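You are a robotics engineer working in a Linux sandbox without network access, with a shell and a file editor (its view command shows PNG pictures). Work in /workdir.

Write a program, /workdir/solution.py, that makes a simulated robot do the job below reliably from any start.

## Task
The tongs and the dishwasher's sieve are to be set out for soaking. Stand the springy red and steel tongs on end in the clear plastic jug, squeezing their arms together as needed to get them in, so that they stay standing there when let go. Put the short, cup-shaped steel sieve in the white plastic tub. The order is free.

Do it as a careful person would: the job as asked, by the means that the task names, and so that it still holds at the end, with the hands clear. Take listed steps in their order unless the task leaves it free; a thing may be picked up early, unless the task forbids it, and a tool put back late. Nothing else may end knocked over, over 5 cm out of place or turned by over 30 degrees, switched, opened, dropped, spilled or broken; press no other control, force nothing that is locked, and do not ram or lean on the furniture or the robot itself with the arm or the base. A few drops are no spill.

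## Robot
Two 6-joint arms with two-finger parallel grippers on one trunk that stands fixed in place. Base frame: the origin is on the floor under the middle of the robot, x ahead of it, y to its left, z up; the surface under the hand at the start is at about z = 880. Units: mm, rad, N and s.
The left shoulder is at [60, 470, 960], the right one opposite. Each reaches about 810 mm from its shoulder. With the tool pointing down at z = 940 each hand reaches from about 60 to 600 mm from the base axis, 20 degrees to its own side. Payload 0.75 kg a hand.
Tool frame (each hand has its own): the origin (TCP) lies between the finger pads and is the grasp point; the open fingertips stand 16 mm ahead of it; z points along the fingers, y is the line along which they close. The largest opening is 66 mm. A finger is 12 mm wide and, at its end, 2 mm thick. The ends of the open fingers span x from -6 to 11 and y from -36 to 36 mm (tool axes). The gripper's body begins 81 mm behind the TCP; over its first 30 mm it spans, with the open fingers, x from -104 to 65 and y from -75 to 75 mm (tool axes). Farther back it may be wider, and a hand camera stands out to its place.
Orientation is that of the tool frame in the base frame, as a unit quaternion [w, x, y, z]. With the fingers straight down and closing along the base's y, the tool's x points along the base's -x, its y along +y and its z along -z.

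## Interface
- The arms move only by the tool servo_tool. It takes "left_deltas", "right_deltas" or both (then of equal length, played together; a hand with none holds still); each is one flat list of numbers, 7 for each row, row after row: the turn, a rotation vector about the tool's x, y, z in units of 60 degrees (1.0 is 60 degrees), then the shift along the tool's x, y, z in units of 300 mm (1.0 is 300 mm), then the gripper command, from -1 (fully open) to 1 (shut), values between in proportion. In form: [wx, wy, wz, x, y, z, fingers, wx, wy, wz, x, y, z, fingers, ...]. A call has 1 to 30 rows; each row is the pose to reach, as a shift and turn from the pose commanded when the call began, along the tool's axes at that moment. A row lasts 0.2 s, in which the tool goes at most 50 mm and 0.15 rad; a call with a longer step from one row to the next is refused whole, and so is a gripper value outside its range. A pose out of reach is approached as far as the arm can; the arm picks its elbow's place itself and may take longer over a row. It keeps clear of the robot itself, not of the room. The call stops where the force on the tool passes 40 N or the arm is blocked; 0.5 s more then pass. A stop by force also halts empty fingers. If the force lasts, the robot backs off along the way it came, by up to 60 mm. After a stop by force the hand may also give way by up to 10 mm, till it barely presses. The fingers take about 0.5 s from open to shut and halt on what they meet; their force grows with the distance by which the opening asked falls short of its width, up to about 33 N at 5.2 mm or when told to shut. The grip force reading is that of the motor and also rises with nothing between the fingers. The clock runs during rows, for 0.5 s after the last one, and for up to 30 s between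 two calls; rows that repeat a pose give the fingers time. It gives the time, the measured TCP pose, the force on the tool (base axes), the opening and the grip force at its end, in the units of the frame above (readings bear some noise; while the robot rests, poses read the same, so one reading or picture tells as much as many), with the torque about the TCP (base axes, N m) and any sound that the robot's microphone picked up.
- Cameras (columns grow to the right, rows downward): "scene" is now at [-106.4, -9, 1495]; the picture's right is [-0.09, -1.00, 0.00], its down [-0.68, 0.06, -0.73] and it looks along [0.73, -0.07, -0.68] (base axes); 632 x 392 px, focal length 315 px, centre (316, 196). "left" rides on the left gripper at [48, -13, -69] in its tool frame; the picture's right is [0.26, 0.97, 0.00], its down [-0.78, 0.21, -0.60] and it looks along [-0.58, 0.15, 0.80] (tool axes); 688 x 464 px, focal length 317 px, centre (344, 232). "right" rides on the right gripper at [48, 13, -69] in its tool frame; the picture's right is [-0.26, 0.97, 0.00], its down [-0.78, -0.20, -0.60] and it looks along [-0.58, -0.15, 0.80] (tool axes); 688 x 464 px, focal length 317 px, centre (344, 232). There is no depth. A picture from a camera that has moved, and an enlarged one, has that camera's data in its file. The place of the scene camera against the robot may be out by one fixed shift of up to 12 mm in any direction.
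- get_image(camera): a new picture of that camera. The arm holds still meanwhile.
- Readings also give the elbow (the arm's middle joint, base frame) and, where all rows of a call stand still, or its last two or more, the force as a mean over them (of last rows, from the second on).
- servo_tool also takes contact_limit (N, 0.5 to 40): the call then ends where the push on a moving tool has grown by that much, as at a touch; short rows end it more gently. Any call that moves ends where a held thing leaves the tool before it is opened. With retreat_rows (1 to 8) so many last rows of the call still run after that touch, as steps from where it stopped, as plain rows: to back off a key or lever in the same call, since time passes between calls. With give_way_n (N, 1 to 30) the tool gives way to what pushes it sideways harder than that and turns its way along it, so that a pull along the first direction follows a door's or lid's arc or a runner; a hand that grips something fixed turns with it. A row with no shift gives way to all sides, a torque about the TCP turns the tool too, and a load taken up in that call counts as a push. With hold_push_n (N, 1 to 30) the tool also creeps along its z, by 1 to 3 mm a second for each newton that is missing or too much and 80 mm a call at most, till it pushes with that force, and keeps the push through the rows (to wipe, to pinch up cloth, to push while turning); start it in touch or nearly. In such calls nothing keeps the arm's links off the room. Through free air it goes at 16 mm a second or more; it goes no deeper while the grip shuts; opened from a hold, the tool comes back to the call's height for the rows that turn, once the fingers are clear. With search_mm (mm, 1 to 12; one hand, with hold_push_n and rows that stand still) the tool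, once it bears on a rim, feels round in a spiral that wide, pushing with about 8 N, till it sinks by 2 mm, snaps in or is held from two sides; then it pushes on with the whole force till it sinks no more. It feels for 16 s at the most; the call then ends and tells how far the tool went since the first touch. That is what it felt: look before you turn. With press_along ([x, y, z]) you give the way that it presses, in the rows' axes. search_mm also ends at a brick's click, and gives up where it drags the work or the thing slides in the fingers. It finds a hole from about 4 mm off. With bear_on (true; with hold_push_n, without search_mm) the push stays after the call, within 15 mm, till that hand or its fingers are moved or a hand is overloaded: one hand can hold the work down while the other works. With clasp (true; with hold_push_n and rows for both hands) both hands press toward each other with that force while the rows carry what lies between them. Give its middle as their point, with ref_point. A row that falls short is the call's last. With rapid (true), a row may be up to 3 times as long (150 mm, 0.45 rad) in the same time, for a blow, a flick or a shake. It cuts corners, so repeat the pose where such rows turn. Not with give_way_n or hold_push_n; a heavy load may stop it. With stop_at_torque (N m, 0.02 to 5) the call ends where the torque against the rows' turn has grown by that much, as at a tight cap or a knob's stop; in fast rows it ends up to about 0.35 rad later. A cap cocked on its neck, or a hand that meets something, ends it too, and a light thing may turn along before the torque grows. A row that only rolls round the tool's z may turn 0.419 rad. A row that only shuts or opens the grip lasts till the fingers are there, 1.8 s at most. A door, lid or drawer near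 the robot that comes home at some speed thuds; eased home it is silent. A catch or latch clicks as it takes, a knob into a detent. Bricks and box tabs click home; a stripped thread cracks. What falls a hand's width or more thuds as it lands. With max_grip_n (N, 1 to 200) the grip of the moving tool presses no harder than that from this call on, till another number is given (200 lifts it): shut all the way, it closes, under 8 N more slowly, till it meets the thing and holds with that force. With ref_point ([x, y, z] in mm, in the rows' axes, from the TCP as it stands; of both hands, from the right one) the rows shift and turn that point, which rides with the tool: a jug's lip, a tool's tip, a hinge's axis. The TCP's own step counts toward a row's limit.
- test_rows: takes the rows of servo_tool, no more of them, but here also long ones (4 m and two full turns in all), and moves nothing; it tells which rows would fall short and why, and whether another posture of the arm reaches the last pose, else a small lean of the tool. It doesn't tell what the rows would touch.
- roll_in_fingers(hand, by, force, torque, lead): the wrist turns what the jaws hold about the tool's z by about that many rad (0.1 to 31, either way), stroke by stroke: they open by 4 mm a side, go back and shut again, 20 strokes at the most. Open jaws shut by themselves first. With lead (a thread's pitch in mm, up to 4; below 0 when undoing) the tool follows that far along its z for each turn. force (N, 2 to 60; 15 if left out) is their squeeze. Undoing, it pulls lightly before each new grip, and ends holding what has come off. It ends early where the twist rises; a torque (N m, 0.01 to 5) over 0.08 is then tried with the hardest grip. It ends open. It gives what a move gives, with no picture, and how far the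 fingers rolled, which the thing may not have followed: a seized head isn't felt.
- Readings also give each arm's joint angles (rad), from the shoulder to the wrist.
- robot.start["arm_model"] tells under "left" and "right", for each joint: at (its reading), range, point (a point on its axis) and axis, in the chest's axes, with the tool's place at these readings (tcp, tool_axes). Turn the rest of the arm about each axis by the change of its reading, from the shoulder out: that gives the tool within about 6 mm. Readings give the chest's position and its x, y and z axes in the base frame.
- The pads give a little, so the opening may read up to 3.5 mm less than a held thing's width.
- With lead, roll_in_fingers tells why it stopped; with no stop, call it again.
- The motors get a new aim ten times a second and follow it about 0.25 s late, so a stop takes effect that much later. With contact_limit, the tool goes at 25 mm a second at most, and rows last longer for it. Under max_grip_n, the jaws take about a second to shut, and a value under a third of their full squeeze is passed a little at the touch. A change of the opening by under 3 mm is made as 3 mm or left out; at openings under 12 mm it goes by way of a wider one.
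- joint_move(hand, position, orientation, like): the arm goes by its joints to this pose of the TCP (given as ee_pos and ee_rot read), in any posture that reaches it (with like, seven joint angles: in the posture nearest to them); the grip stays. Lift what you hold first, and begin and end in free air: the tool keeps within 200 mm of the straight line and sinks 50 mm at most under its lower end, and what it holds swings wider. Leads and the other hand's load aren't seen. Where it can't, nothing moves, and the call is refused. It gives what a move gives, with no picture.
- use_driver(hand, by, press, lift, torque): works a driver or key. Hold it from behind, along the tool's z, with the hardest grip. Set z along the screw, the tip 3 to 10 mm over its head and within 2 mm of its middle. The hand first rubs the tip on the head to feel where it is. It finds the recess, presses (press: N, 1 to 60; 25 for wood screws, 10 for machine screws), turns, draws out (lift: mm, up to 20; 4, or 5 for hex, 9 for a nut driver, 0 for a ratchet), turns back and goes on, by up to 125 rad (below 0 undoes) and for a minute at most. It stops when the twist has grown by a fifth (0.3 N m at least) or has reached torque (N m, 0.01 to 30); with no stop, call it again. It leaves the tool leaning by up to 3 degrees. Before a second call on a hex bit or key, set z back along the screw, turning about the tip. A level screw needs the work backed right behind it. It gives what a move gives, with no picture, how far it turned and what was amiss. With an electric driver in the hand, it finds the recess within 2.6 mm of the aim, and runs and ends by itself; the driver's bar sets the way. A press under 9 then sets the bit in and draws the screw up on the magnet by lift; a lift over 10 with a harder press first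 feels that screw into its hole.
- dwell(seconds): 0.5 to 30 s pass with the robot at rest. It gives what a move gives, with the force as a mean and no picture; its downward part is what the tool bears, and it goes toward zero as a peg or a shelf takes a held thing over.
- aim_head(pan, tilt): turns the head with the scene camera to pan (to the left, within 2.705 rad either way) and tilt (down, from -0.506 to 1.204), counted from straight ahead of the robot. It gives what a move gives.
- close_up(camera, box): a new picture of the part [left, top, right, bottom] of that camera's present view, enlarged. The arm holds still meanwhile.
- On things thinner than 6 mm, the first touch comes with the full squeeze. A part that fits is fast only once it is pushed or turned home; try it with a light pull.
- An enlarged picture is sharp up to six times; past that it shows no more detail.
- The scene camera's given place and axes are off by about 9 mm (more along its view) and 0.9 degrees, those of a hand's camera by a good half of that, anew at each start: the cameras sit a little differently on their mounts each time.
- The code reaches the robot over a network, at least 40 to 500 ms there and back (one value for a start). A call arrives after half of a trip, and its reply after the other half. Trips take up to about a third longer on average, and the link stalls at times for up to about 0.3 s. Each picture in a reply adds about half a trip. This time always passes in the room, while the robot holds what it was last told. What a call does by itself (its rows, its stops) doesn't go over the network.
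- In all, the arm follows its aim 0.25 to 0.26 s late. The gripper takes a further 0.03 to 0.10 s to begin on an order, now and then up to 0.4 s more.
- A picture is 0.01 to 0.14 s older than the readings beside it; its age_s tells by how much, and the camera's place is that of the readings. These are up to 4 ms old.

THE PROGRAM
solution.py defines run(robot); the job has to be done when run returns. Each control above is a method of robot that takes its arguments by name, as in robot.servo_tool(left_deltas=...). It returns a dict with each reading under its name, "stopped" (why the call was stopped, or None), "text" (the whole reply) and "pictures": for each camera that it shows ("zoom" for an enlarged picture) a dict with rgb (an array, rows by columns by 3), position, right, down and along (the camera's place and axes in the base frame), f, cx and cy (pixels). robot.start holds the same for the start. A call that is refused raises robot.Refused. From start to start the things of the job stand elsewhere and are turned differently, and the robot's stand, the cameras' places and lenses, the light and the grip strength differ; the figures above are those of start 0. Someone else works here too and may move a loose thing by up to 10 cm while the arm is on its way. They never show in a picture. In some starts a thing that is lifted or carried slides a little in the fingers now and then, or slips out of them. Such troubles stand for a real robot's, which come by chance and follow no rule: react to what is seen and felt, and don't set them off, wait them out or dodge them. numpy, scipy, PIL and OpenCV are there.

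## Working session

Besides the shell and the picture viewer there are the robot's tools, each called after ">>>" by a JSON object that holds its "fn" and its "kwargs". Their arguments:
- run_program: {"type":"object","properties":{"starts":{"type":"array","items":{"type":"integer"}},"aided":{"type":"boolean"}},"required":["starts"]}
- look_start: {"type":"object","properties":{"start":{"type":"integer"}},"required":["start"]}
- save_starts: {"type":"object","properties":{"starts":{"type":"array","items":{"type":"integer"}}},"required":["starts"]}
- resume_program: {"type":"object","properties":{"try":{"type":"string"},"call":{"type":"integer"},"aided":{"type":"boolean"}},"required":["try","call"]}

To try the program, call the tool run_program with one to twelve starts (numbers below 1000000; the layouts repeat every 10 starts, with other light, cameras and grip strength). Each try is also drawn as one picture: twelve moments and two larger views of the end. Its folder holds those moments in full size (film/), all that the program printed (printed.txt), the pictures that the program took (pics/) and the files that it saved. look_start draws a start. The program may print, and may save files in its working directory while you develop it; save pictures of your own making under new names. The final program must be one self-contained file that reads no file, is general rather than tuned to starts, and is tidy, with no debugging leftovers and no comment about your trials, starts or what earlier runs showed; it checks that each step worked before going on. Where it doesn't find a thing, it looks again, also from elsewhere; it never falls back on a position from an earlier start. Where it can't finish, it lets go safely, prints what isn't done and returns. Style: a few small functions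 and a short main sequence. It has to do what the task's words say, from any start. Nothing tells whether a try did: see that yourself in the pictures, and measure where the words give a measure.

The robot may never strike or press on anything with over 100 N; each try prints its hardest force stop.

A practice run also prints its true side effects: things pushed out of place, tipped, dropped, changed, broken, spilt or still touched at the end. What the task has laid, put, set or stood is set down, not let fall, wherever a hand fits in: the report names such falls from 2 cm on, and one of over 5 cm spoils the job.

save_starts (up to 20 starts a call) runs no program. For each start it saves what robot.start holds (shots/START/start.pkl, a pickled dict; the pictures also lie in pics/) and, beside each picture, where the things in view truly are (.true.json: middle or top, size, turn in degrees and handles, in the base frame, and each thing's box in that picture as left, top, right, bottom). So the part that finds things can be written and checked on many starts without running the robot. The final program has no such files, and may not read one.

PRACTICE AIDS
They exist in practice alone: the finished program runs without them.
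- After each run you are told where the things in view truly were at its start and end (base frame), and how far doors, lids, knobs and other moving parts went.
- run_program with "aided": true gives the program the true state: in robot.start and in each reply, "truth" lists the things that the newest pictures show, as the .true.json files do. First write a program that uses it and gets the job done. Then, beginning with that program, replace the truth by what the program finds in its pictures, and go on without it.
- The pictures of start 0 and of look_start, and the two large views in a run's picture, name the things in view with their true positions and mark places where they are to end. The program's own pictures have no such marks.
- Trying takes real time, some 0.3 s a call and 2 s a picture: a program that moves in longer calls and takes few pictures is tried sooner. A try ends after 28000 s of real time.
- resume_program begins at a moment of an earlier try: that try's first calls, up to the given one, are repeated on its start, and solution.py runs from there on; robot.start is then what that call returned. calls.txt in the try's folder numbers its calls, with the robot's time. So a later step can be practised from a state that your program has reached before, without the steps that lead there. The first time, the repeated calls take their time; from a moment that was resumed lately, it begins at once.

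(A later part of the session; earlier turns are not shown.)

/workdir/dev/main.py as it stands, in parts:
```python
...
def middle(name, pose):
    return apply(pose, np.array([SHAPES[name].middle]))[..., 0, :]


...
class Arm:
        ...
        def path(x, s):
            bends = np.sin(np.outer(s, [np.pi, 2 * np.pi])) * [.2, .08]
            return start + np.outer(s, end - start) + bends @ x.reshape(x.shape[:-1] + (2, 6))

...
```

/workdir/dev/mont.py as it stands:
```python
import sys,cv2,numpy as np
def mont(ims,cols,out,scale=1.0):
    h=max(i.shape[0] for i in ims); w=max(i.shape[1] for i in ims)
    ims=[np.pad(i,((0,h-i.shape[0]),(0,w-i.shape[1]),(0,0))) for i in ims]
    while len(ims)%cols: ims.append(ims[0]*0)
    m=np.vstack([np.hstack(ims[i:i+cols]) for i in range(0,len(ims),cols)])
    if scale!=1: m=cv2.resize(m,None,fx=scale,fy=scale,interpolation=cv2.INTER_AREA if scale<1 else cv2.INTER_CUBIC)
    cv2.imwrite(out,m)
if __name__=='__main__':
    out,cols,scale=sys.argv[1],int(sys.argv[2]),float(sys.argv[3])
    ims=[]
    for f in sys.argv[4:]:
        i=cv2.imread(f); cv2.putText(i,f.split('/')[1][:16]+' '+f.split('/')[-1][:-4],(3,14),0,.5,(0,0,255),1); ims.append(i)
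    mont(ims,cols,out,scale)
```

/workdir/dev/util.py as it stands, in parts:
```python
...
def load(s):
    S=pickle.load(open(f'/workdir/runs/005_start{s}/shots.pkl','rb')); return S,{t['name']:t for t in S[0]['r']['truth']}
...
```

```bash
cd /workdir; python3 dev/mont.py dev/a.png 3 0.8 runs/009_start27/o38* runs/009_start27/o39* runs/009_start27/o44* runs/009_start27/o52* runs/009_start27/o70* runs/009_start27/o71*; ls runs/009_start27/pics | head -20
```

```text
000_left.json
000_left.png
000_right.json
000_right.png
000_scene.json
000_scene.png
002_scene.json
002_scene.png
004_zoom.json
004_zoom.png
005_zoom.json
005_zoom.png
006_zoom.json
006_zoom.png
008_zoom.json
008_zoom.png
009_zoom.json
009_zoom.png
010_zoom.json
010_zoom.png
```

View /workdir/dev/a.png

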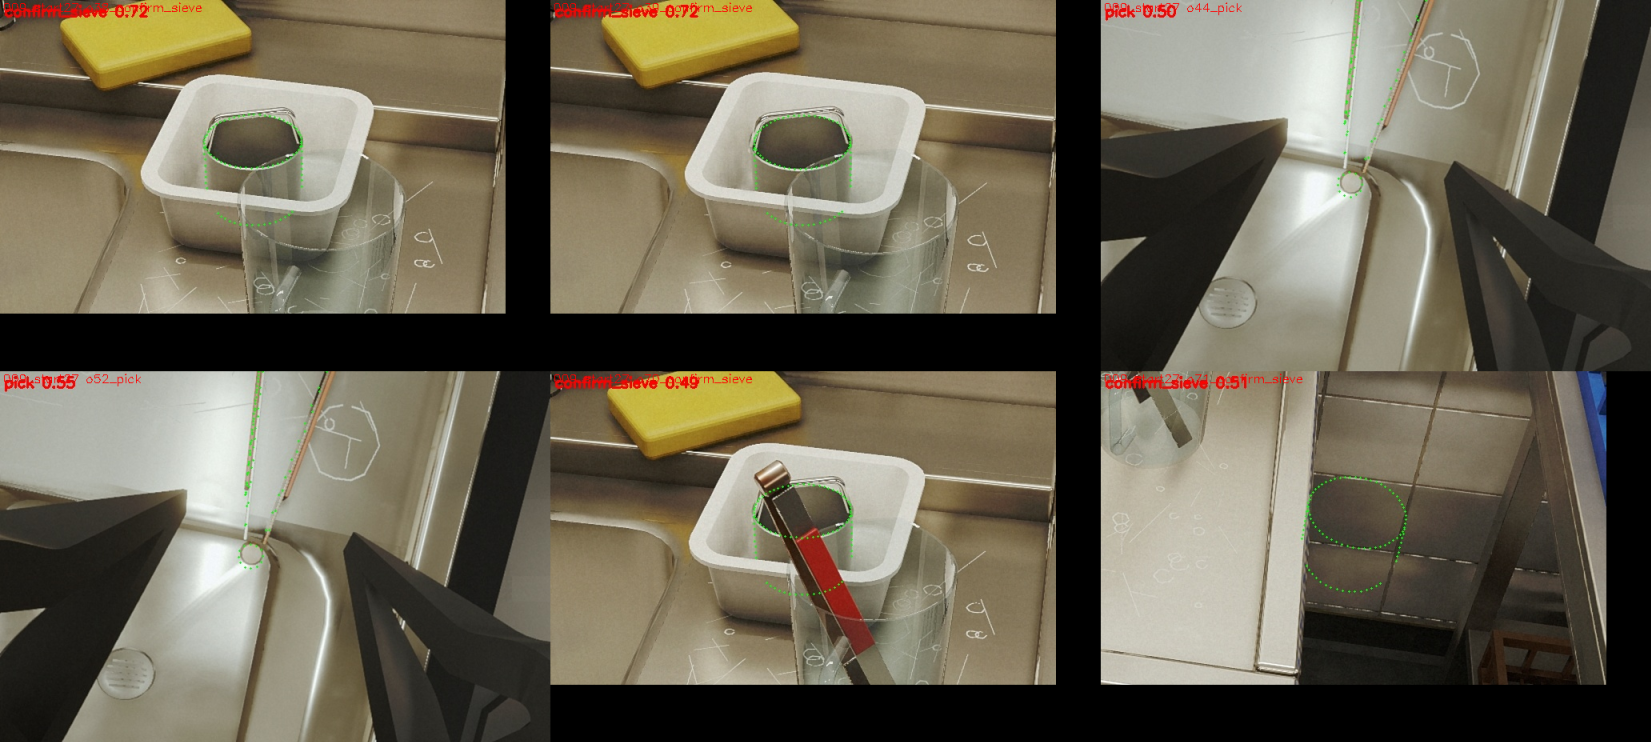

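```bash
cd /workdir; python3 dev/mont.py dev/a.png 3 0.8 runs/009_start29/o37* runs/009_start29/o42* runs/009_start29/o47* runs/009_start29/o48* runs/009_start29/o61* runs/009_start29/o53*; grep -n "check_hold" runs/009_start28/log.txt | cut -c1-150
```

```text
39:[91] fit#18 check_hold q=0.04  moved [-1.2  2.5 -1.1] turn [ 0.2  0.1 -0. ] at [447.9  45.8 942.1]
40:[91] fit#19 check_hold2 q=0.09  moved [-12.    3.7  -2.5] turn [ 2.   5.3 -2.2] at [437.2  47.  940.7]
41:[91] fit#20 check_hold2 q=0.09  moved [-11.6   3.8  -2.6] turn [ 2.   5.2 -2.3] at [437.5  47.  940.6]
42:[91] fit#21 check_hold2 q=0.09  moved [-11.7   3.7  -2.5] turn [ 2.   5.2 -2.4] at [437.5  47.  940.7]
48:[98] fit#22 check_hold q=0.45  moved [-0.6  3.  -0. ] turn [0.1 0.  0.1] at [709.3 146.8 957.7]
49:[98] fit#23 check_hold2 q=0.65  moved [-11.    0.9  -0.6] turn [-2.   5.1  2.5] at [698.9 144.7 957.2]
50:[98] fit#24 check_hold2 q=0.65  moved [-11.    0.9  -0.6] turn [-2.   5.1  2.6] at [698.8 144.7 957.2]
51:[98] fit#25 check_hold2 q=0.65  moved [-10.8   0.9  -0.7] turn [-2.   5.1  2.6] at [699.  144.7 957.1]
56:[101] fit#27 check_hold q=0.30  moved [0.  0.2 0.1] turn [ 0.2  0.1 -0.1] at [709.  144.1 926.6]
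57:[101] fit#28 check_hold2 q=0.34  moved [ 4.7  1.6 -1.5] turn [ 2.3 -2.9  2.4] at [713.7 145.4 925. ]
58:[101] fit#29 check_hold2 q=0.34  moved [ 4.7  1.5 -1.5] turn [ 2.2 -2.9  2.4] at [713.6 145.4 925.1]
59:[101] fit#30 check_hold2 q=0.34  moved [ 4.7  1.5 -1.5] turn [ 2.2 -2.9  2.5] at [713.7 145.3 925. ]
64:[103] fit#32 check_hold q=0.29  moved [-0.4  0.4 -1.3] turn [ 0.3 -0.1  0.1] at [707.3 143.4 882.9]
65:[103] fit#33 check_hold2 q=0.38  moved [-7.   1.6 -2.6] turn [2.3 4.7 1.6] at [700.8 144.6 881.5]
66:[103] fit#34 check_hold2 q=0.38  moved [-7.   1.6 -2.6] turn [2.3 4.8 1.6] at [700.7 144.6 881.5]
67:[103] fit#35 check_hold2 q=0.38  moved [-6.6  1.7 -2.8] turn [2.4 4.7 1.4] at [701.2 144.7 881.4]
88:[142] fit#42 check_hold q=0.83  moved [-1.8 -3.2  0.4] turn [-0.1 -0.4  0. ] at [349.6 167.8 974.3]
96:[163] fit#43 check_hold q=0.88  moved [ 0.  -0.7  0.4] turn [ 0.2 -0.4 -0.7] at [ 575.    42.7 1248.5]
101:[166] fit#45 check_hold q=0.77  moved [-0.5 -0.2 -0.4] turn [ 0.1  0.2 -0.2] at [ 588.8   19.3 1180.5]
106:[169] fit#47 check_hold q=0.67  moved [-0.2  0.1 -0.1] turn [ 0.  -0.3  0. ] at [ 602.4   -0.6 1122.3]
107:[169] fit#48 check_hold2 q=0.71  moved [-0.9  0.2 -4.2] turn [-0.4  0.7 -0.9] at [ 601.7   -0.5 1118.2]
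108:[169] fit#49 check_hold2 q=0.71  moved [-1.   0.2 -4.2] turn [-0.4  0.7 -0.9] at [ 601.7   -0.5 1118.2]
109:[169] fit#50 check_hold2 q=0.71  moved [-1.3  0.2 -4.1] turn [-0.3  0.8 -1. ] at [ 601.4   -0.5 1118.3]
```

```bash
cd /workdir; python3 dev/mont.py dev/a.png 3 0.8 runs/009_start29/o37* runs/009_start29/o42* runs/009_start29/o47* runs/009_start29/o48* runs/009_start29/o61* runs/009_start29/o53* runs/009_start28/o18* runs/009_start28/o23* runs/009_start28/o27*
```

```text
(no output)
```

View /workdir/dev/a.png

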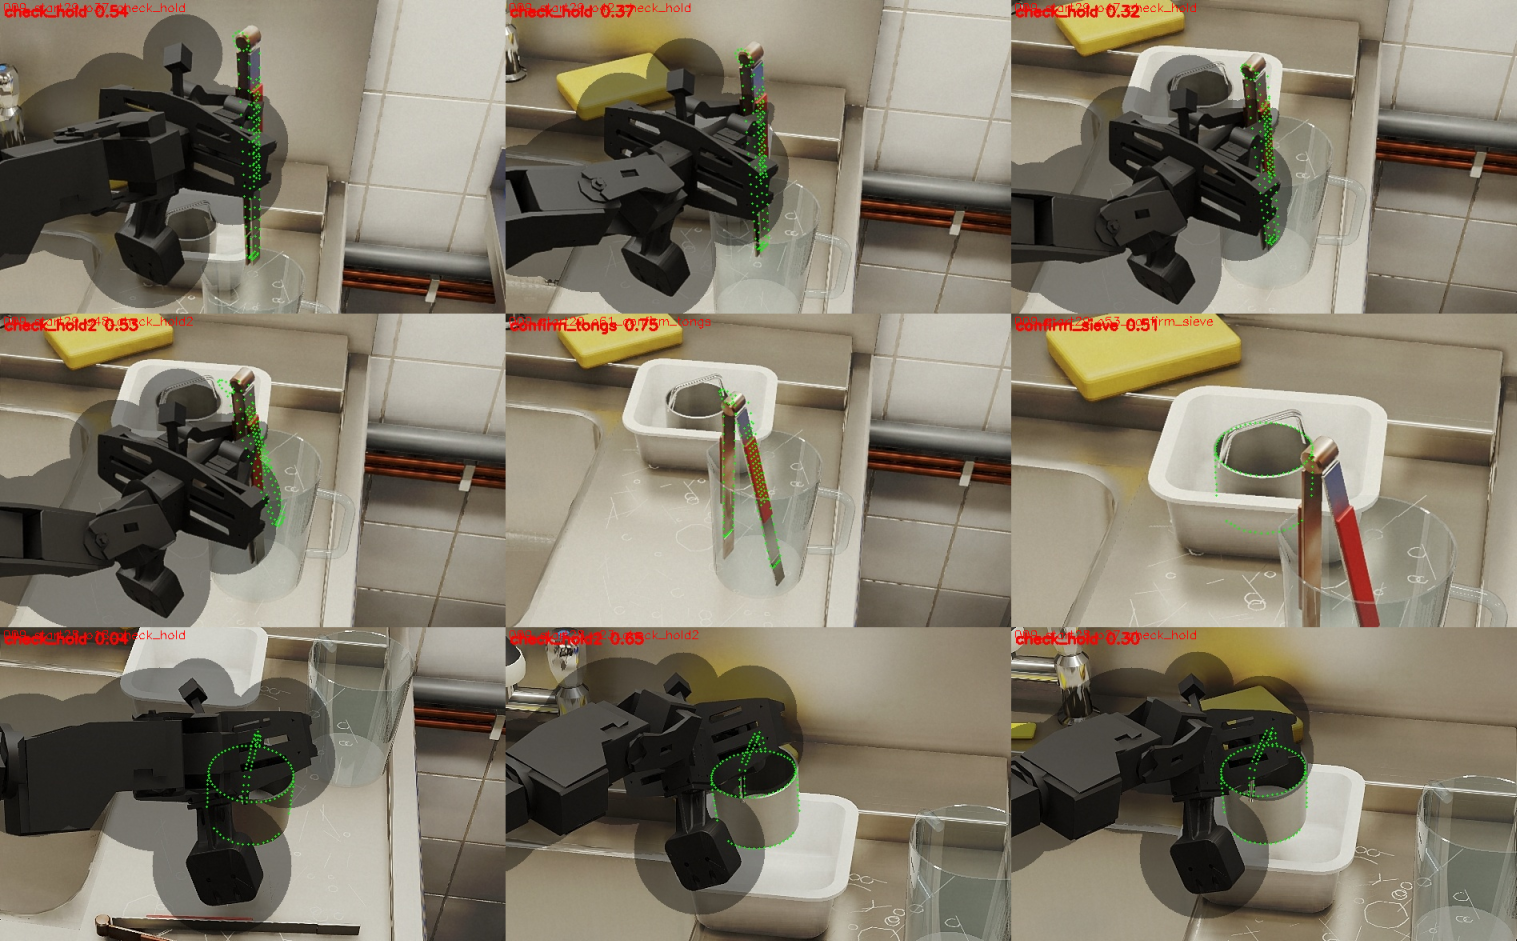

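```bash
cd /workdir; grep -h "check_hold" runs/008_start10/log.txt runs/007_start3/log.txt | cut -c1-150 | head -30; ls runs/007_start3 | head -80 | tr '\n' ' '
```

```text
[89] fit#16 check_hold q=0.25  moved [0.4 0.7 0.3] turn [-0.3 -0.2 -0.3] at [448.7 100.4 942.5]
[89] fit#17 check_hold2 q=0.62  moved [-14.  -23.1   2.3] turn [ 0.6 19.3 -8.4] at [434.2  76.6 944.4]
[89] fit#18 check_hold2 q=0.62  moved [-14.3 -23.1   2.5] turn [ 0.6 19.3 -8.4] at [433.9  76.5 944.7]
[97] fit#19 check_hold q=0.21  moved [ 0.3  1.5 -0.2] turn [-0.3  0.1  0. ] at [711.5 228.9 968.2]
[97] fit#20 check_hold2 q=0.38  moved [-8.9 -2.5 -1.9] turn [ 5.6 -0.5  6.6] at [702.3 224.9 966.5]
[97] fit#21 check_hold2 q=0.34  moved [-9.1 -2.5 -1.9] turn [ 5.9 -0.5  1.2] at [702.1 224.9 966.5]
[104] fit#23 check_hold q=0.33  moved [ 0.1 -0.1 -0.3] turn [ 0.2 -0.5 -0.1] at [711.4 228.1 926.9]
[104] fit#24 check_hold2 q=0.36  moved [ 0.6  0.5 -1.1] turn [ 0.5 -1.3 -0.4] at [712.  228.7 926. ]
[104] fit#25 check_hold2 q=0.33  moved [ 0.5  0.5 -1. ] turn [ 0.5 -1.2 -2.6] at [711.8 228.7 926.2]
[107] fit#26 check_hold q=0.26  moved [-0.2  0.5 -0.4] turn [ 0.1 -0.2  0. ] at [710.9 229.2 889.7]
[107] fit#27 check_hold2 q=0.32  moved [ 4.3  0.1 -2.6] turn [-1.4  2.8  5.1] at [715.3 228.8 887.5]
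[107] fit#28 check_hold2 q=0.29  moved [15.2  4.8 -1. ] turn [-8.5  2.5  6.4] at [726.2 233.5 889.1]
[146] fit#40 check_hold q=0.09  moved [-0.7 -1.1 -0.7] turn [ 0.1 -0.2  0.3] at [355.3 265.6 975. ]
[146] fit#41 check_hold2 q=0.45  moved [-1.3 -9.7 32.2] turn [ 0.2 35.2 -0.2] at [ 354.7  256.9 1007.9]
[146] fit#42 check_hold2 q=0.45  moved [-1.4 -9.8 32.4] turn [ 0.2 35.2 -0.2] at [ 354.6  256.9 1008.1]
[160] fit#43 check_hold q=0.41  moved [-0.8  1.4 -1.1] turn [-0.1  0.6  0.7] at [ 566.   132.7 1236.6]
[160] fit#44 check_hold2 q=0.44  moved [-2.3  2.2 -0.2] turn [-0.6  0.7  0.8] at [ 564.5  133.5 1237.5]
[160] fit#45 check_hold2 q=0.44  moved [-2.3  2.3 -0.2] turn [-0.6  0.7  0.9] at [ 564.5  133.6 1237.5]
[165] fit#47 check_hold q=0.33  moved [-0.9 -0.3 -2. ] turn [0.  0.  0.5] at [ 594.4  115.2 1177.7]
[165] fit#48 check_hold2 q=0.33  moved [-0.3 -0.2 -2.5] turn [-0.   0.   0.5] at [ 595.   115.3 1177.2]
[165] fit#49 check_hold2 q=0.33  moved [-0.3 -0.3 -2.5] turn [-0.   0.   0.5] at [ 595.   115.3 1177.1]
[168] fit#50 check_hold q=0.28  moved [-1.1 -0.2 -1.5] turn [ 0.1  0.2 -0.3] at [ 622.7   99.2 1123.3]
[168] fit#51 check_hold2 q=0.37  moved [-1.2 -1.4 -5.4] turn [ 0.5  0.7 -0.7] at [ 622.6   98.  1119.4]
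[168] fit#52 check_hold2 q=0.43  moved [ -5.6  -2.5 -11.9] turn [ 0.3  3.6 -2.2] at [ 618.2   96.9 1112.9]
[86] fit#8 check_hold q=0.63  moved [-4.  -9.4  4.4] turn [ 3.8  9.5 -3.8] at [414.6  42.5 943.8]
[91] fit#9 check_hold q=0.41  moved [-1.  -8.7 -4.7] turn [ 4.4  4.4 -2.4] at [680.9 101.5 947.1]
[137] fit#14 check_hold q=0.56  moved [ 0.1 -4.3 -0.9] turn [ 0.  -1.2 -0.2] at [339.9 162.9 974.8]
[156] fit#15 check_hold q=0.83  moved [-0.9 -1.6 -0.6] turn [5.6 1.1 0.3] at [ 519.6   32.3 1251.6]
calls.txt film film.png log.txt moves.pkl o01_confirm_sieve.jpg o02_confirm_tub.jpg o03_confirm_jug.jpg o04_confirm_tongs.jpg o05_confirm_sieve.jpg o06_confirm_tub.jpg o07_pick.jpg o08_check_hold.jpg o09_check_hold.jpg o10_confirm_tub.jpg o11_confirm_tongs.jpg o12_confirm_jug.jpg o13_pick.jpg o14_check_hold.jpg o15_check_hold.jpg o16_confirm_jug.jpg pics printed.txt solution.py views.pkl 
```

```bash
cd /workdir; cat > dev/qs.py <<'E'
import sys,glob,pickle,numpy as np,collections
sys.path.insert(0,'/workdir/dev'); import main as M
FULL={'tongs':'serving tongs','jug':'dosing jug','sieve':'tank sieve','tub':'food tub'}
R=collections.defaultdict(list)
for run in sys.argv[1:]:
  for d in sorted(glob.glob(f'/workdir/runs/{run}_start*')):
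    for v in pickle.load(open(d+'/views.pkl','rb')):
        tag,q=v['tag'].split()
        if tag.startswith('confirm_'):
            n=tag[8:]; c=np.array(v['T'][FULL[n]]['centre']); m=M.middle(n,v['pose']); ray=m-v['camera'][:3,3]; ray/=np.linalg.norm(ray)
            e=m-c; lat=np.linalg.norm(e-ray*(e@ray))
            R[n,lat<(45 if n=='jug' else 35)].append((float(q),d[-2:],v['n'],round(v['pose'][2,3])))
for k in sorted(R):
    L=sorted(R[k],reverse=not k[1]); print(k,len(L),'median',np.median([l[0] for l in L]),' '.join(f"{q}({s}#{n},z{z})" for q,s,n,z in L[:14]))
E
python3 dev/qs.py 009
```

```text
('jug', np.False_) 75 median 0.46 0.56(27#8,z807) 0.55(27#9,z836) 0.54(27#114,z834) 0.53(24#9,z856) 0.52(24#66,z878) 0.51(29#103,z869) 0.51(29#9,z838) 0.51(22#62,z855) 0.51(22#9,z850) 0.5(29#70,z870) 0.5(27#127,z886) 0.5(27#17,z833) 0.5(24#64,z881) 0.5(24#8,z874)
('jug', np.True_) 109 median 0.77 0.39(28#57,z863) 0.57(20#66,z862) 0.61(29#71,z867) 0.61(29#81,z867) 0.62(29#57,z867) 0.62(29#58,z867) 0.62(29#68,z867) 0.62(29#90,z868) 0.62(29#101,z868) 0.62(29#104,z867) 0.63(28#55,z868) 0.63(29#79,z868) 0.63(29#93,z867) 0.63(29#112,z867)
('sieve', np.False_) 69 median 0.47 0.72(21#2,z858) 0.7(24#2,z909) 0.69(28#2,z832) 0.67(22#2,z813) 0.66(23#2,z819) 0.64(22#3,z842) 0.61(23#21,z851) 0.6(29#99,z866) 0.58(29#88,z870) 0.58(29#86,z867) 0.57(29#121,z869) 0.57(29#75,z868) 0.57(29#64,z868) 0.57(27#99,z837)
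('sieve', np.True_) 58 median 0.81 0.37(25#3,z839) 0.4(26#3,z844) 0.49(27#70,z868) 0.49(29#65,z860) 0.5(29#98,z859) 0.51(20#2,z844) 0.51(29#53,z869) 0.51(29#76,z859) 0.51(29#87,z856) 0.51(29#120,z860) 0.52(29#54,z856) 0.53(29#109,z856) 0.6(21#3,z844) 0.6(24#59,z869)
('tongs', np.False_) 13 median 0.65 0.77(29#12,z860) 0.73(27#79,z863) 0.72(27#92,z867) 0.69(27#94,z864) 0.68(27#12,z855) 0.68(25#63,z866) 0.65(26#11,z863) 0.62(25#12,z882) 0.61(27#130,z868) 0.6(22#67,z868) 0.6(22#12,z867) 0.58(27#142,z868) 0.55(24#12,z875)
('tongs', np.True_) 90 median 0.775 0.33(23#57,z1100) 0.42(25#61,z1108) 0.42(26#46,z1105) 0.44(21#58,z1098) 0.44(22#64,z1109) 0.44(26#49,z868) 0.45(24#70,z867) 0.45(27#78,z1102) 0.46(27#131,z870) 0.47(21#61,z866) 0.48(26#12,z858) 0.49(27#80,z870) 0.49(27#128,z1103) 0.49(27#143,z871)
('tub', np.False_) 8 median 0.47 0.5(27#5,z867) 0.5(25#6,z860) 0.47(29#6,z852) 0.47(26#6,z853) 0.47(22#5,z877) 0.46(27#6,z865) 0.46(21#6,z849) 0.41(24#6,z868)
('tub', np.True_) 95 median 0.91 0.49(22#6,z870) 0.51(23#6,z870) 0.54(21#5,z863) 0.57(28#5,z870) 0.57(28#6,z869) 0.58(23#5,z871) 0.65(24#5,z893) 0.7(20#5,z869) 0.77(20#6,z867) 0.79(27#13,z869) 0.82(27#4,z857) 0.82(29#52,z869) 0.82(29#74,z869) 0.82(29#85,z869)
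```

```bash
cd /workdir; r=runs/009_start; python3 dev/mont.py dev/a.png 3 0.8 ${r}29/o12* ${r}27/o79* ${r}25/o63* ${r}21/o02* ${r}24/o02* ${r}28/o02* ${r}23/o57* ${r}28/o57* ${r}20/o66*; for s in 21 22 23 24 25 26 28 20; do grep "confirm_tongs" ${r}$s/log.txt | tail -4 | cut -c1-42,95-140 | tr '\n' ' '; echo; done
```

```text
[200] fit#58 confirm_tongs q=0.44  moved [1.6 1098.4] [200] fit#59 confirm_tongs q=0.85  moved [3.5 1084.9] [200] fit#60 confirm_tongs q=0.75  moved [ 1088.5] [200] fit#61 confirm_tongs q=0.47  moved [3 865.5] 
[171] fit#64 confirm_tongs q=0.44  moved [2.2 1109.2] [171] fit#65 confirm_tongs q=0.87  moved [8.6 1089.7] [171] fit#66 confirm_tongs q=0.68  moved [7.3 1100.3] [171] fit#67 confirm_tongs q=0.60  moved [1 867.6] 
[197] fit#57 confirm_tongs q=0.33  moved [ 1100. ] [197] fit#58 confirm_tongs q=0.87  moved [ 1088.1] [197] fit#59 confirm_tongs q=0.56  moved [1 867.3] [197] fit#60 confirm_tongs q=0.53  moved [8 870.4] 
[175] fit#67 confirm_tongs q=0.70  moved [ 1098.5] [175] fit#68 confirm_tongs q=0.81  moved [8.4 1094. ] [175] fit#69 confirm_tongs q=0.65  moved [7.1 1097.8] [175] fit#70 confirm_tongs q=0.45  moved [1 866.7] 
[198] fit#61 confirm_tongs q=0.42  moved [7.5 1108.2] [198] fit#62 confirm_tongs q=0.84  moved [3.2 1086.4] [198] fit#63 confirm_tongs q=0.68  moved [  866.3] [198] fit#64 confirm_tongs q=0.63  moved [7.3 1096. ] 
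[192] fit#46 confirm_tongs q=0.42  moved [1.1 1105. ] [192] fit#47 confirm_tongs q=0.76  moved [ 1091.4] [192] fit#48 confirm_tongs q=0.56  moved [2 866.8] [192] fit#49 confirm_tongs q=0.44  moved [67.6] 
[5] fit#12 confirm_tongs q=0.92  moved [-2864.9] [67] fit#16 confirm_tongs q=0.92  moved [  866.3] [124] fit#40 confirm_tongs q=0.91  moved [8 866.8] [188] fit#58 confirm_tongs q=0.84  moved [ 1099.1] 
[4] fit#12 confirm_tongs q=0.95  moved [ -.7 865.1] [66] fit#19 confirm_tongs q=0.94  moved [  866.3] [110] fit#40 confirm_tongs q=0.94  moved [66.3] [178] fit#70 confirm_tongs q=0.80  moved [0.3 1096. ] 
```

View /workdir/dev/a.png

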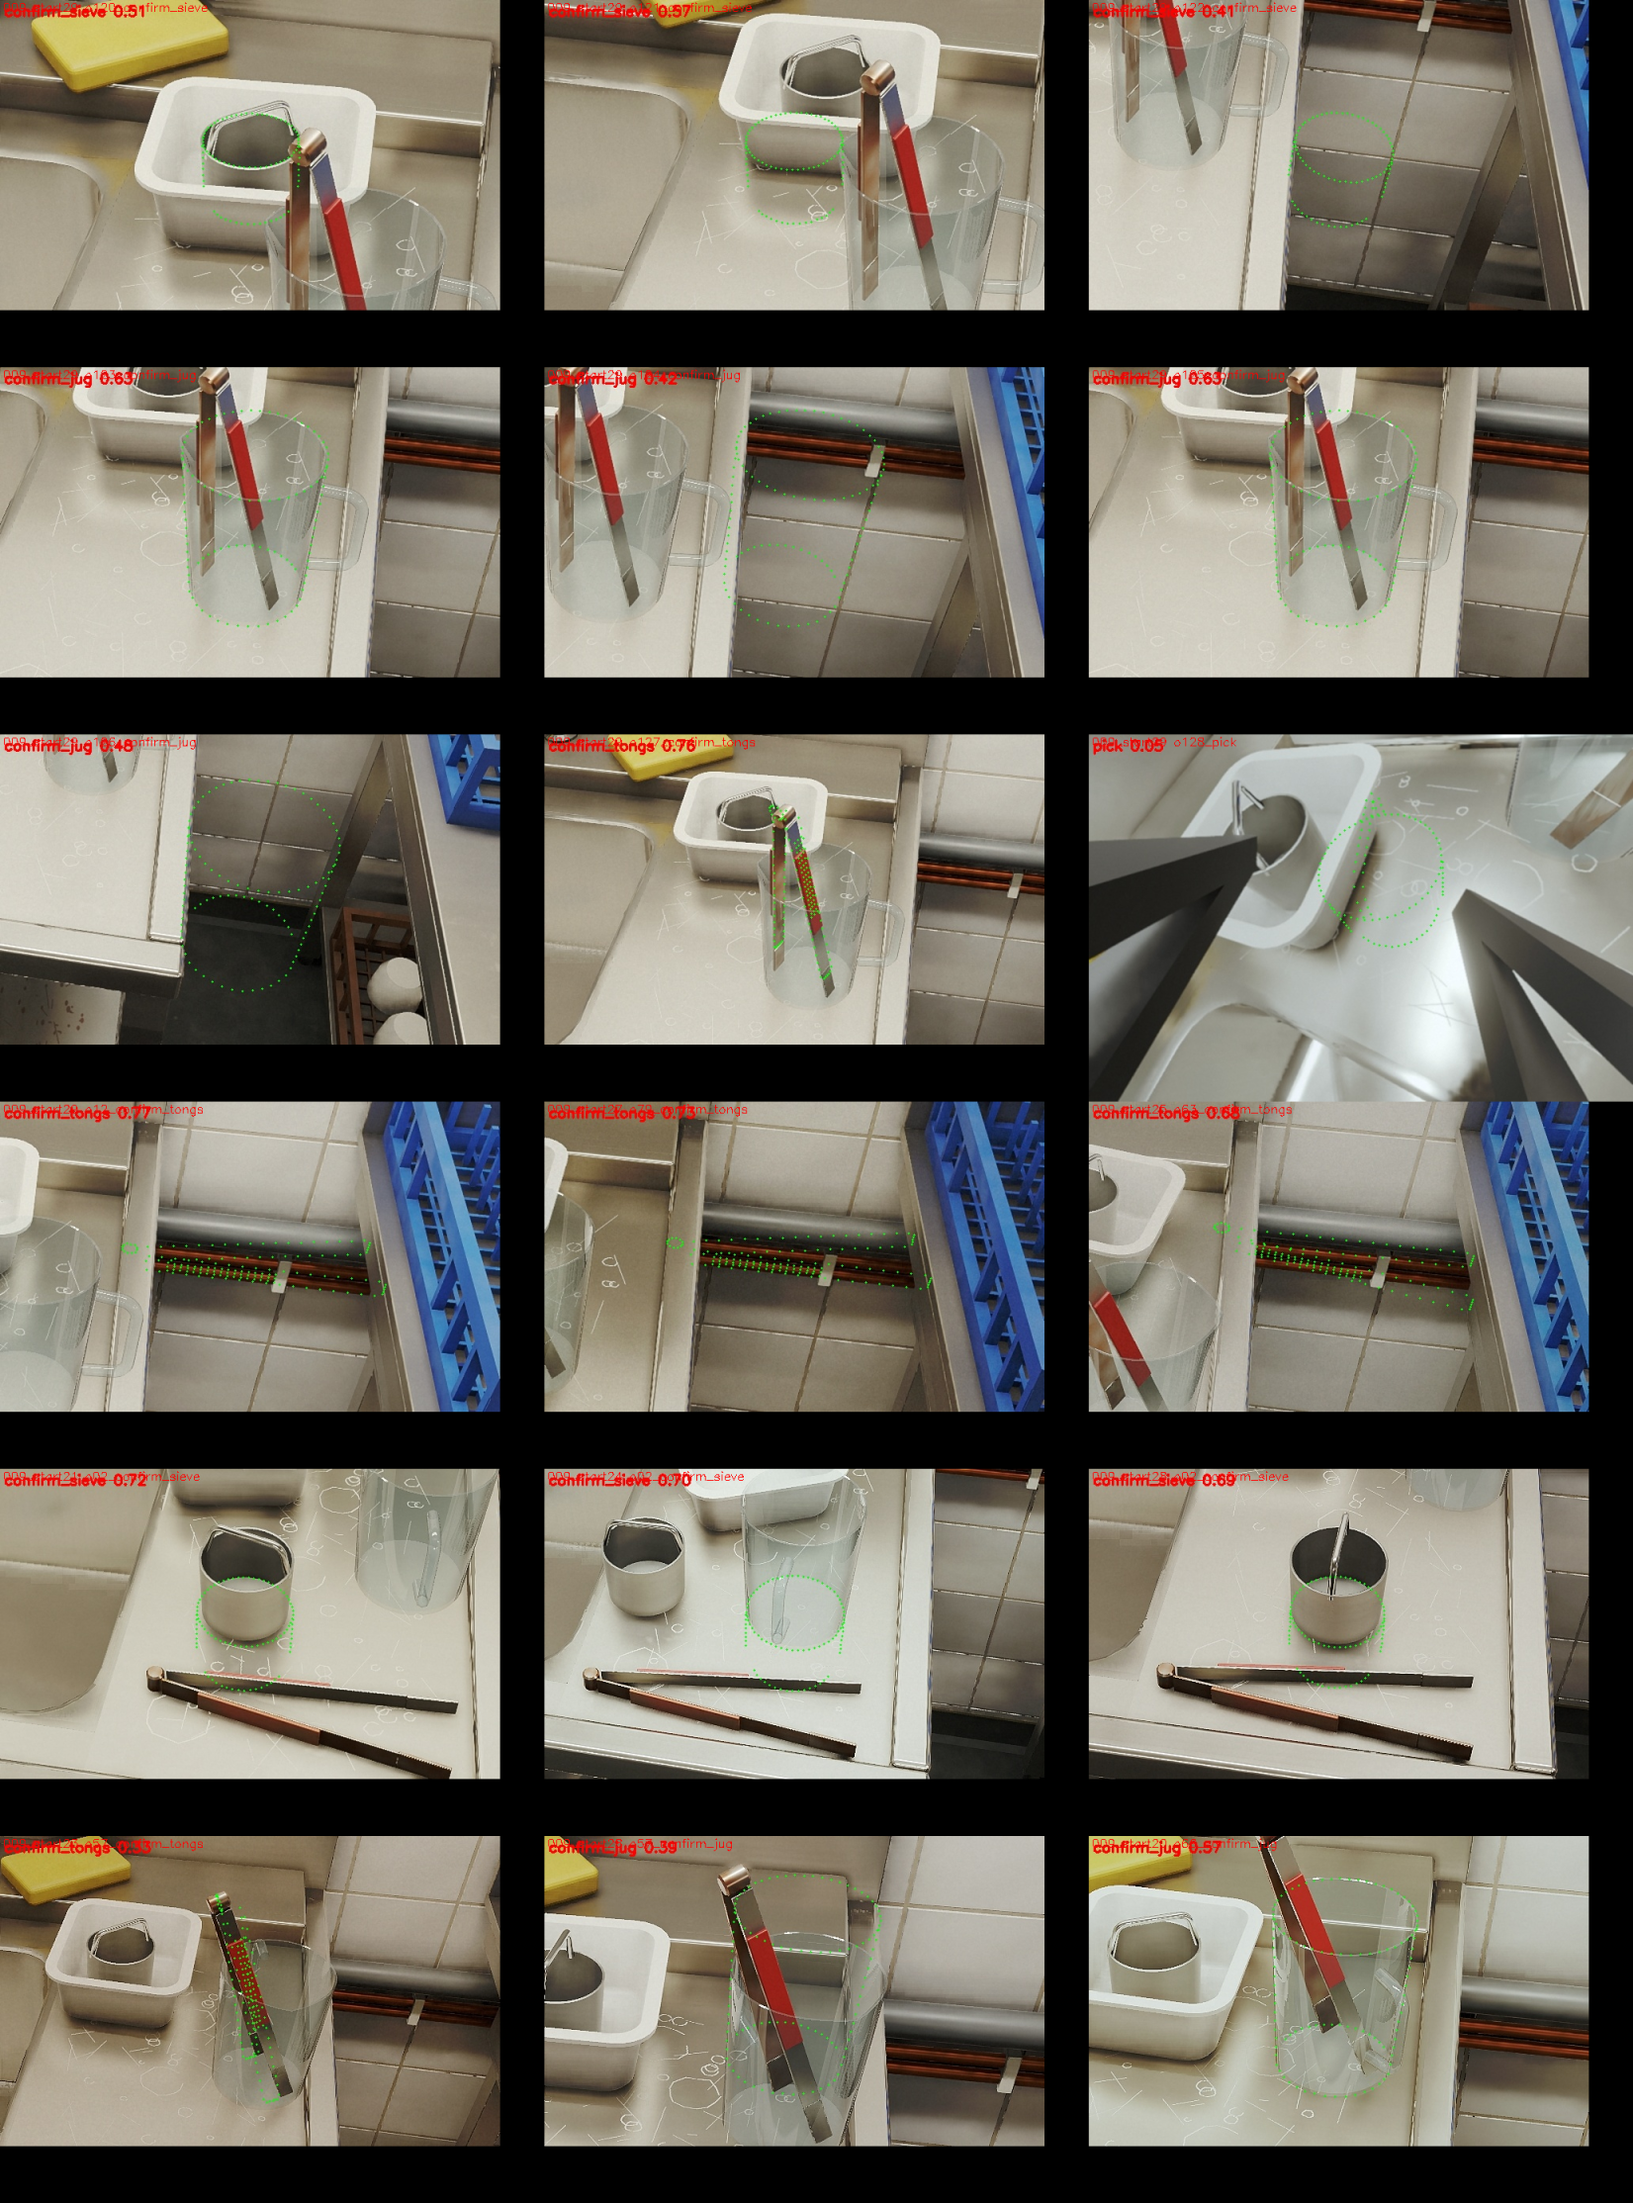

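```bash
cd /workdir; grep -n -B8 -A8 "STOP" runs/008_start11/log.txt | cut -c1-200 | head -40; grep -h -A3 "grip calls.*w 16" runs/009_start2[0-9]/log.txt | grep -E "grip|truth" | cut -c1-120
```

```text
28-[64] fit#12 stands_in2 q=0.39  moved [1.9 2.8 0.4] turn [12.1  2.6 -0.2] at [ 500.2  -88.4 1102.7]
29-[64] fit#13 stands_in2 q=0.39  moved [-3.6 -2.9 -2. ] turn [-8.2 -1.2  1. ] at [ 469.5  -16.4 1078.4]
30-[64] fit#14 confirm_tongs q=0.90  moved [ 1.4 -0.1 -2.7] turn [-0.2  0.2  0.3] at [393.6 151.7 865.3]
31-[73] travel calls 30-30 miss [-5.2 -7.5  0.3] 0.9deg at [497.2 153.1 985.2] w 66.0 gf 0.1 F [-16.0, 5.1, 0.1]
32-[73] fit#15 pick q=0.74  moved [ 2.5 -2.2 -0.1] turn [-0.2 -0.1  1.1] at [492.2  89.2 867.9]
33-[77] straight calls 32-33 miss [ 0.3 -1.2  1.1] 0.2deg at [493.   86.5 950.2] w 27.9 gf 0.1 F [-3.9, 1.7, 3.8]
34-[79] grip calls 34-34  at [492.9  86.7 949.4] w 5.1 gf 27.8 F [-2.6, 0.4, 4.8]
35-[82]    truth tank sieve [499.0, 70.0, 912.0] -106.0 0 [868.0, 957.0]
36:[82] STOP call 35 stopped in row 9 (left hand): the held thing left the tool; the commanded pose is now the measured one [-6.7, 2.3, -2.1] [0.408, 0.585, 0.0, 1.239, 1.175, 1.189, 1.166]
37-[82] straight calls 35-35 miss [  1.9   1.4 -17. ] 0.6deg at [ 494.8   88.1 1012.3] w 0.0 gf 21.9 F [-6.7, 2.3, -2.1]
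38-[86] grip calls 36-36  at [ 494.9   88.1 1012.6] w 66.0 gf 0.1 F [-3.8, 1.7, -1.1]
39-[89] straight calls 37-37 miss [-1.8 -0.   2.1] 0.4deg at [ 504.3  158.7 1095.7] w 66.0 gf 0.1 F [2.1, -2.3, -7.0]
40-[95] travel calls 38-38 miss [-1.5  3.   1.9] 0.9deg at [ 298.5  433.  1151.9] w 66.0 gf 0.0 F [11.3, -1.4, 8.2]
41-[95] fit#16 confirm_tub q=0.86  moved [ 0.1  0.1 -0.6] turn [ 0.1  0.2 -0. ] at [696.  126.1 867.4]
42-[95] fit#17 confirm_sieve q=0.29  moved [-0.1 -3.7 -0.7] turn [0.2 0.1 0. ] at [492.1  85.5 867.2]
43-[95] fit#18 confirm_sieve q=0.93  moved [-5.2 -0.3  3.7] turn [ 0.3 -0.6  0. ] at [493.1  70.3 864.2]
44-[95] fit#19 confirm_jug q=0.79  moved [-0.5  0.1 -0.3] turn [ 0.1 -0.   0. ] at [552.8 -49.1 867.7]
[125] grip calls 73-73  at [356.9 204.4 886.5] w 16.1 gf 28.0 F [-2.3, 3.6, 6.7]
[129]    truth serving tongs [349.0, 149.0, 985.0] -84.0 0 [976.0, 994.0]
[144] grip calls 72-72  at [394.6  98.  888.6] w 16.2 gf 24.8 F [-0.2, -0.4, -0.2]
[147]    truth serving tongs [393.0, 38.0, 970.0] -87.0 13 [933.0, 1007.0]
[123] grip calls 65-65  at [344.3 228.5 886.4] w 16.3 gf 23.1 F [1.1, 2.5, 6.8]
[126]    truth serving tongs [351.0, 172.0, 985.0] -84.0 0 [976.0, 994.0]
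[150] grip calls 79-79  at [341.3 105.  887.6] w 16.2 gf 22.6 F [-2.1, 1.5, 4.5]
[153]    truth serving tongs [347.0, 49.0, 984.0] -84.0 0 [975.0, 993.0]
[127] grip calls 65-65  at [340.2 160.9 886.7] w 16.2 gf 31.4 F [-4.0, 3.3, 4.1]
[130]    truth serving tongs [350.0, 102.0, 965.0] -82.0 18 [917.0, 1013.0]
[146] grip calls 66-66  at [339.3 206.  888.2] w 16.2 gf 30.4 F [3.3, -0.2, 14.7]
[150]    truth serving tongs [349.0, 149.0, 986.0] -83.0 0 [977.0, 995.0]
[140] grip calls 66-66  at [346.  108.8 887.3] w 16.1 gf 31.1 F [2.1, -2.1, 7.6]
[144]    truth serving tongs [349.0, 51.0, 984.0] -83.0 0 [975.0, 994.0]
[169] grip calls 86-86  at [425.4 272.3 882. ] w 16.2 gf 31.1 F [6.8, 0.1, 7.0]
[173]    truth serving tongs [420.0, 207.0, 951.0] -84.0 36 [871.0, 1030.0]
[139] grip calls 70-70  at [351.4 111.4 885.8] w 16.4 gf 19.1 F [7.0, -5.8, 3.8]
[142]    truth serving tongs [349.0, 52.0, 984.0] -84.0 0 [974.0, 993.0]
[128] grip calls 65-65  at [353.1 207.4 887.1] w 16.2 gf 30.4 F [-3.8, 3.6, 7.1]
[131]    truth serving tongs [348.0, 150.0, 986.0] -83.0 0 [977.0, 996.0]
```

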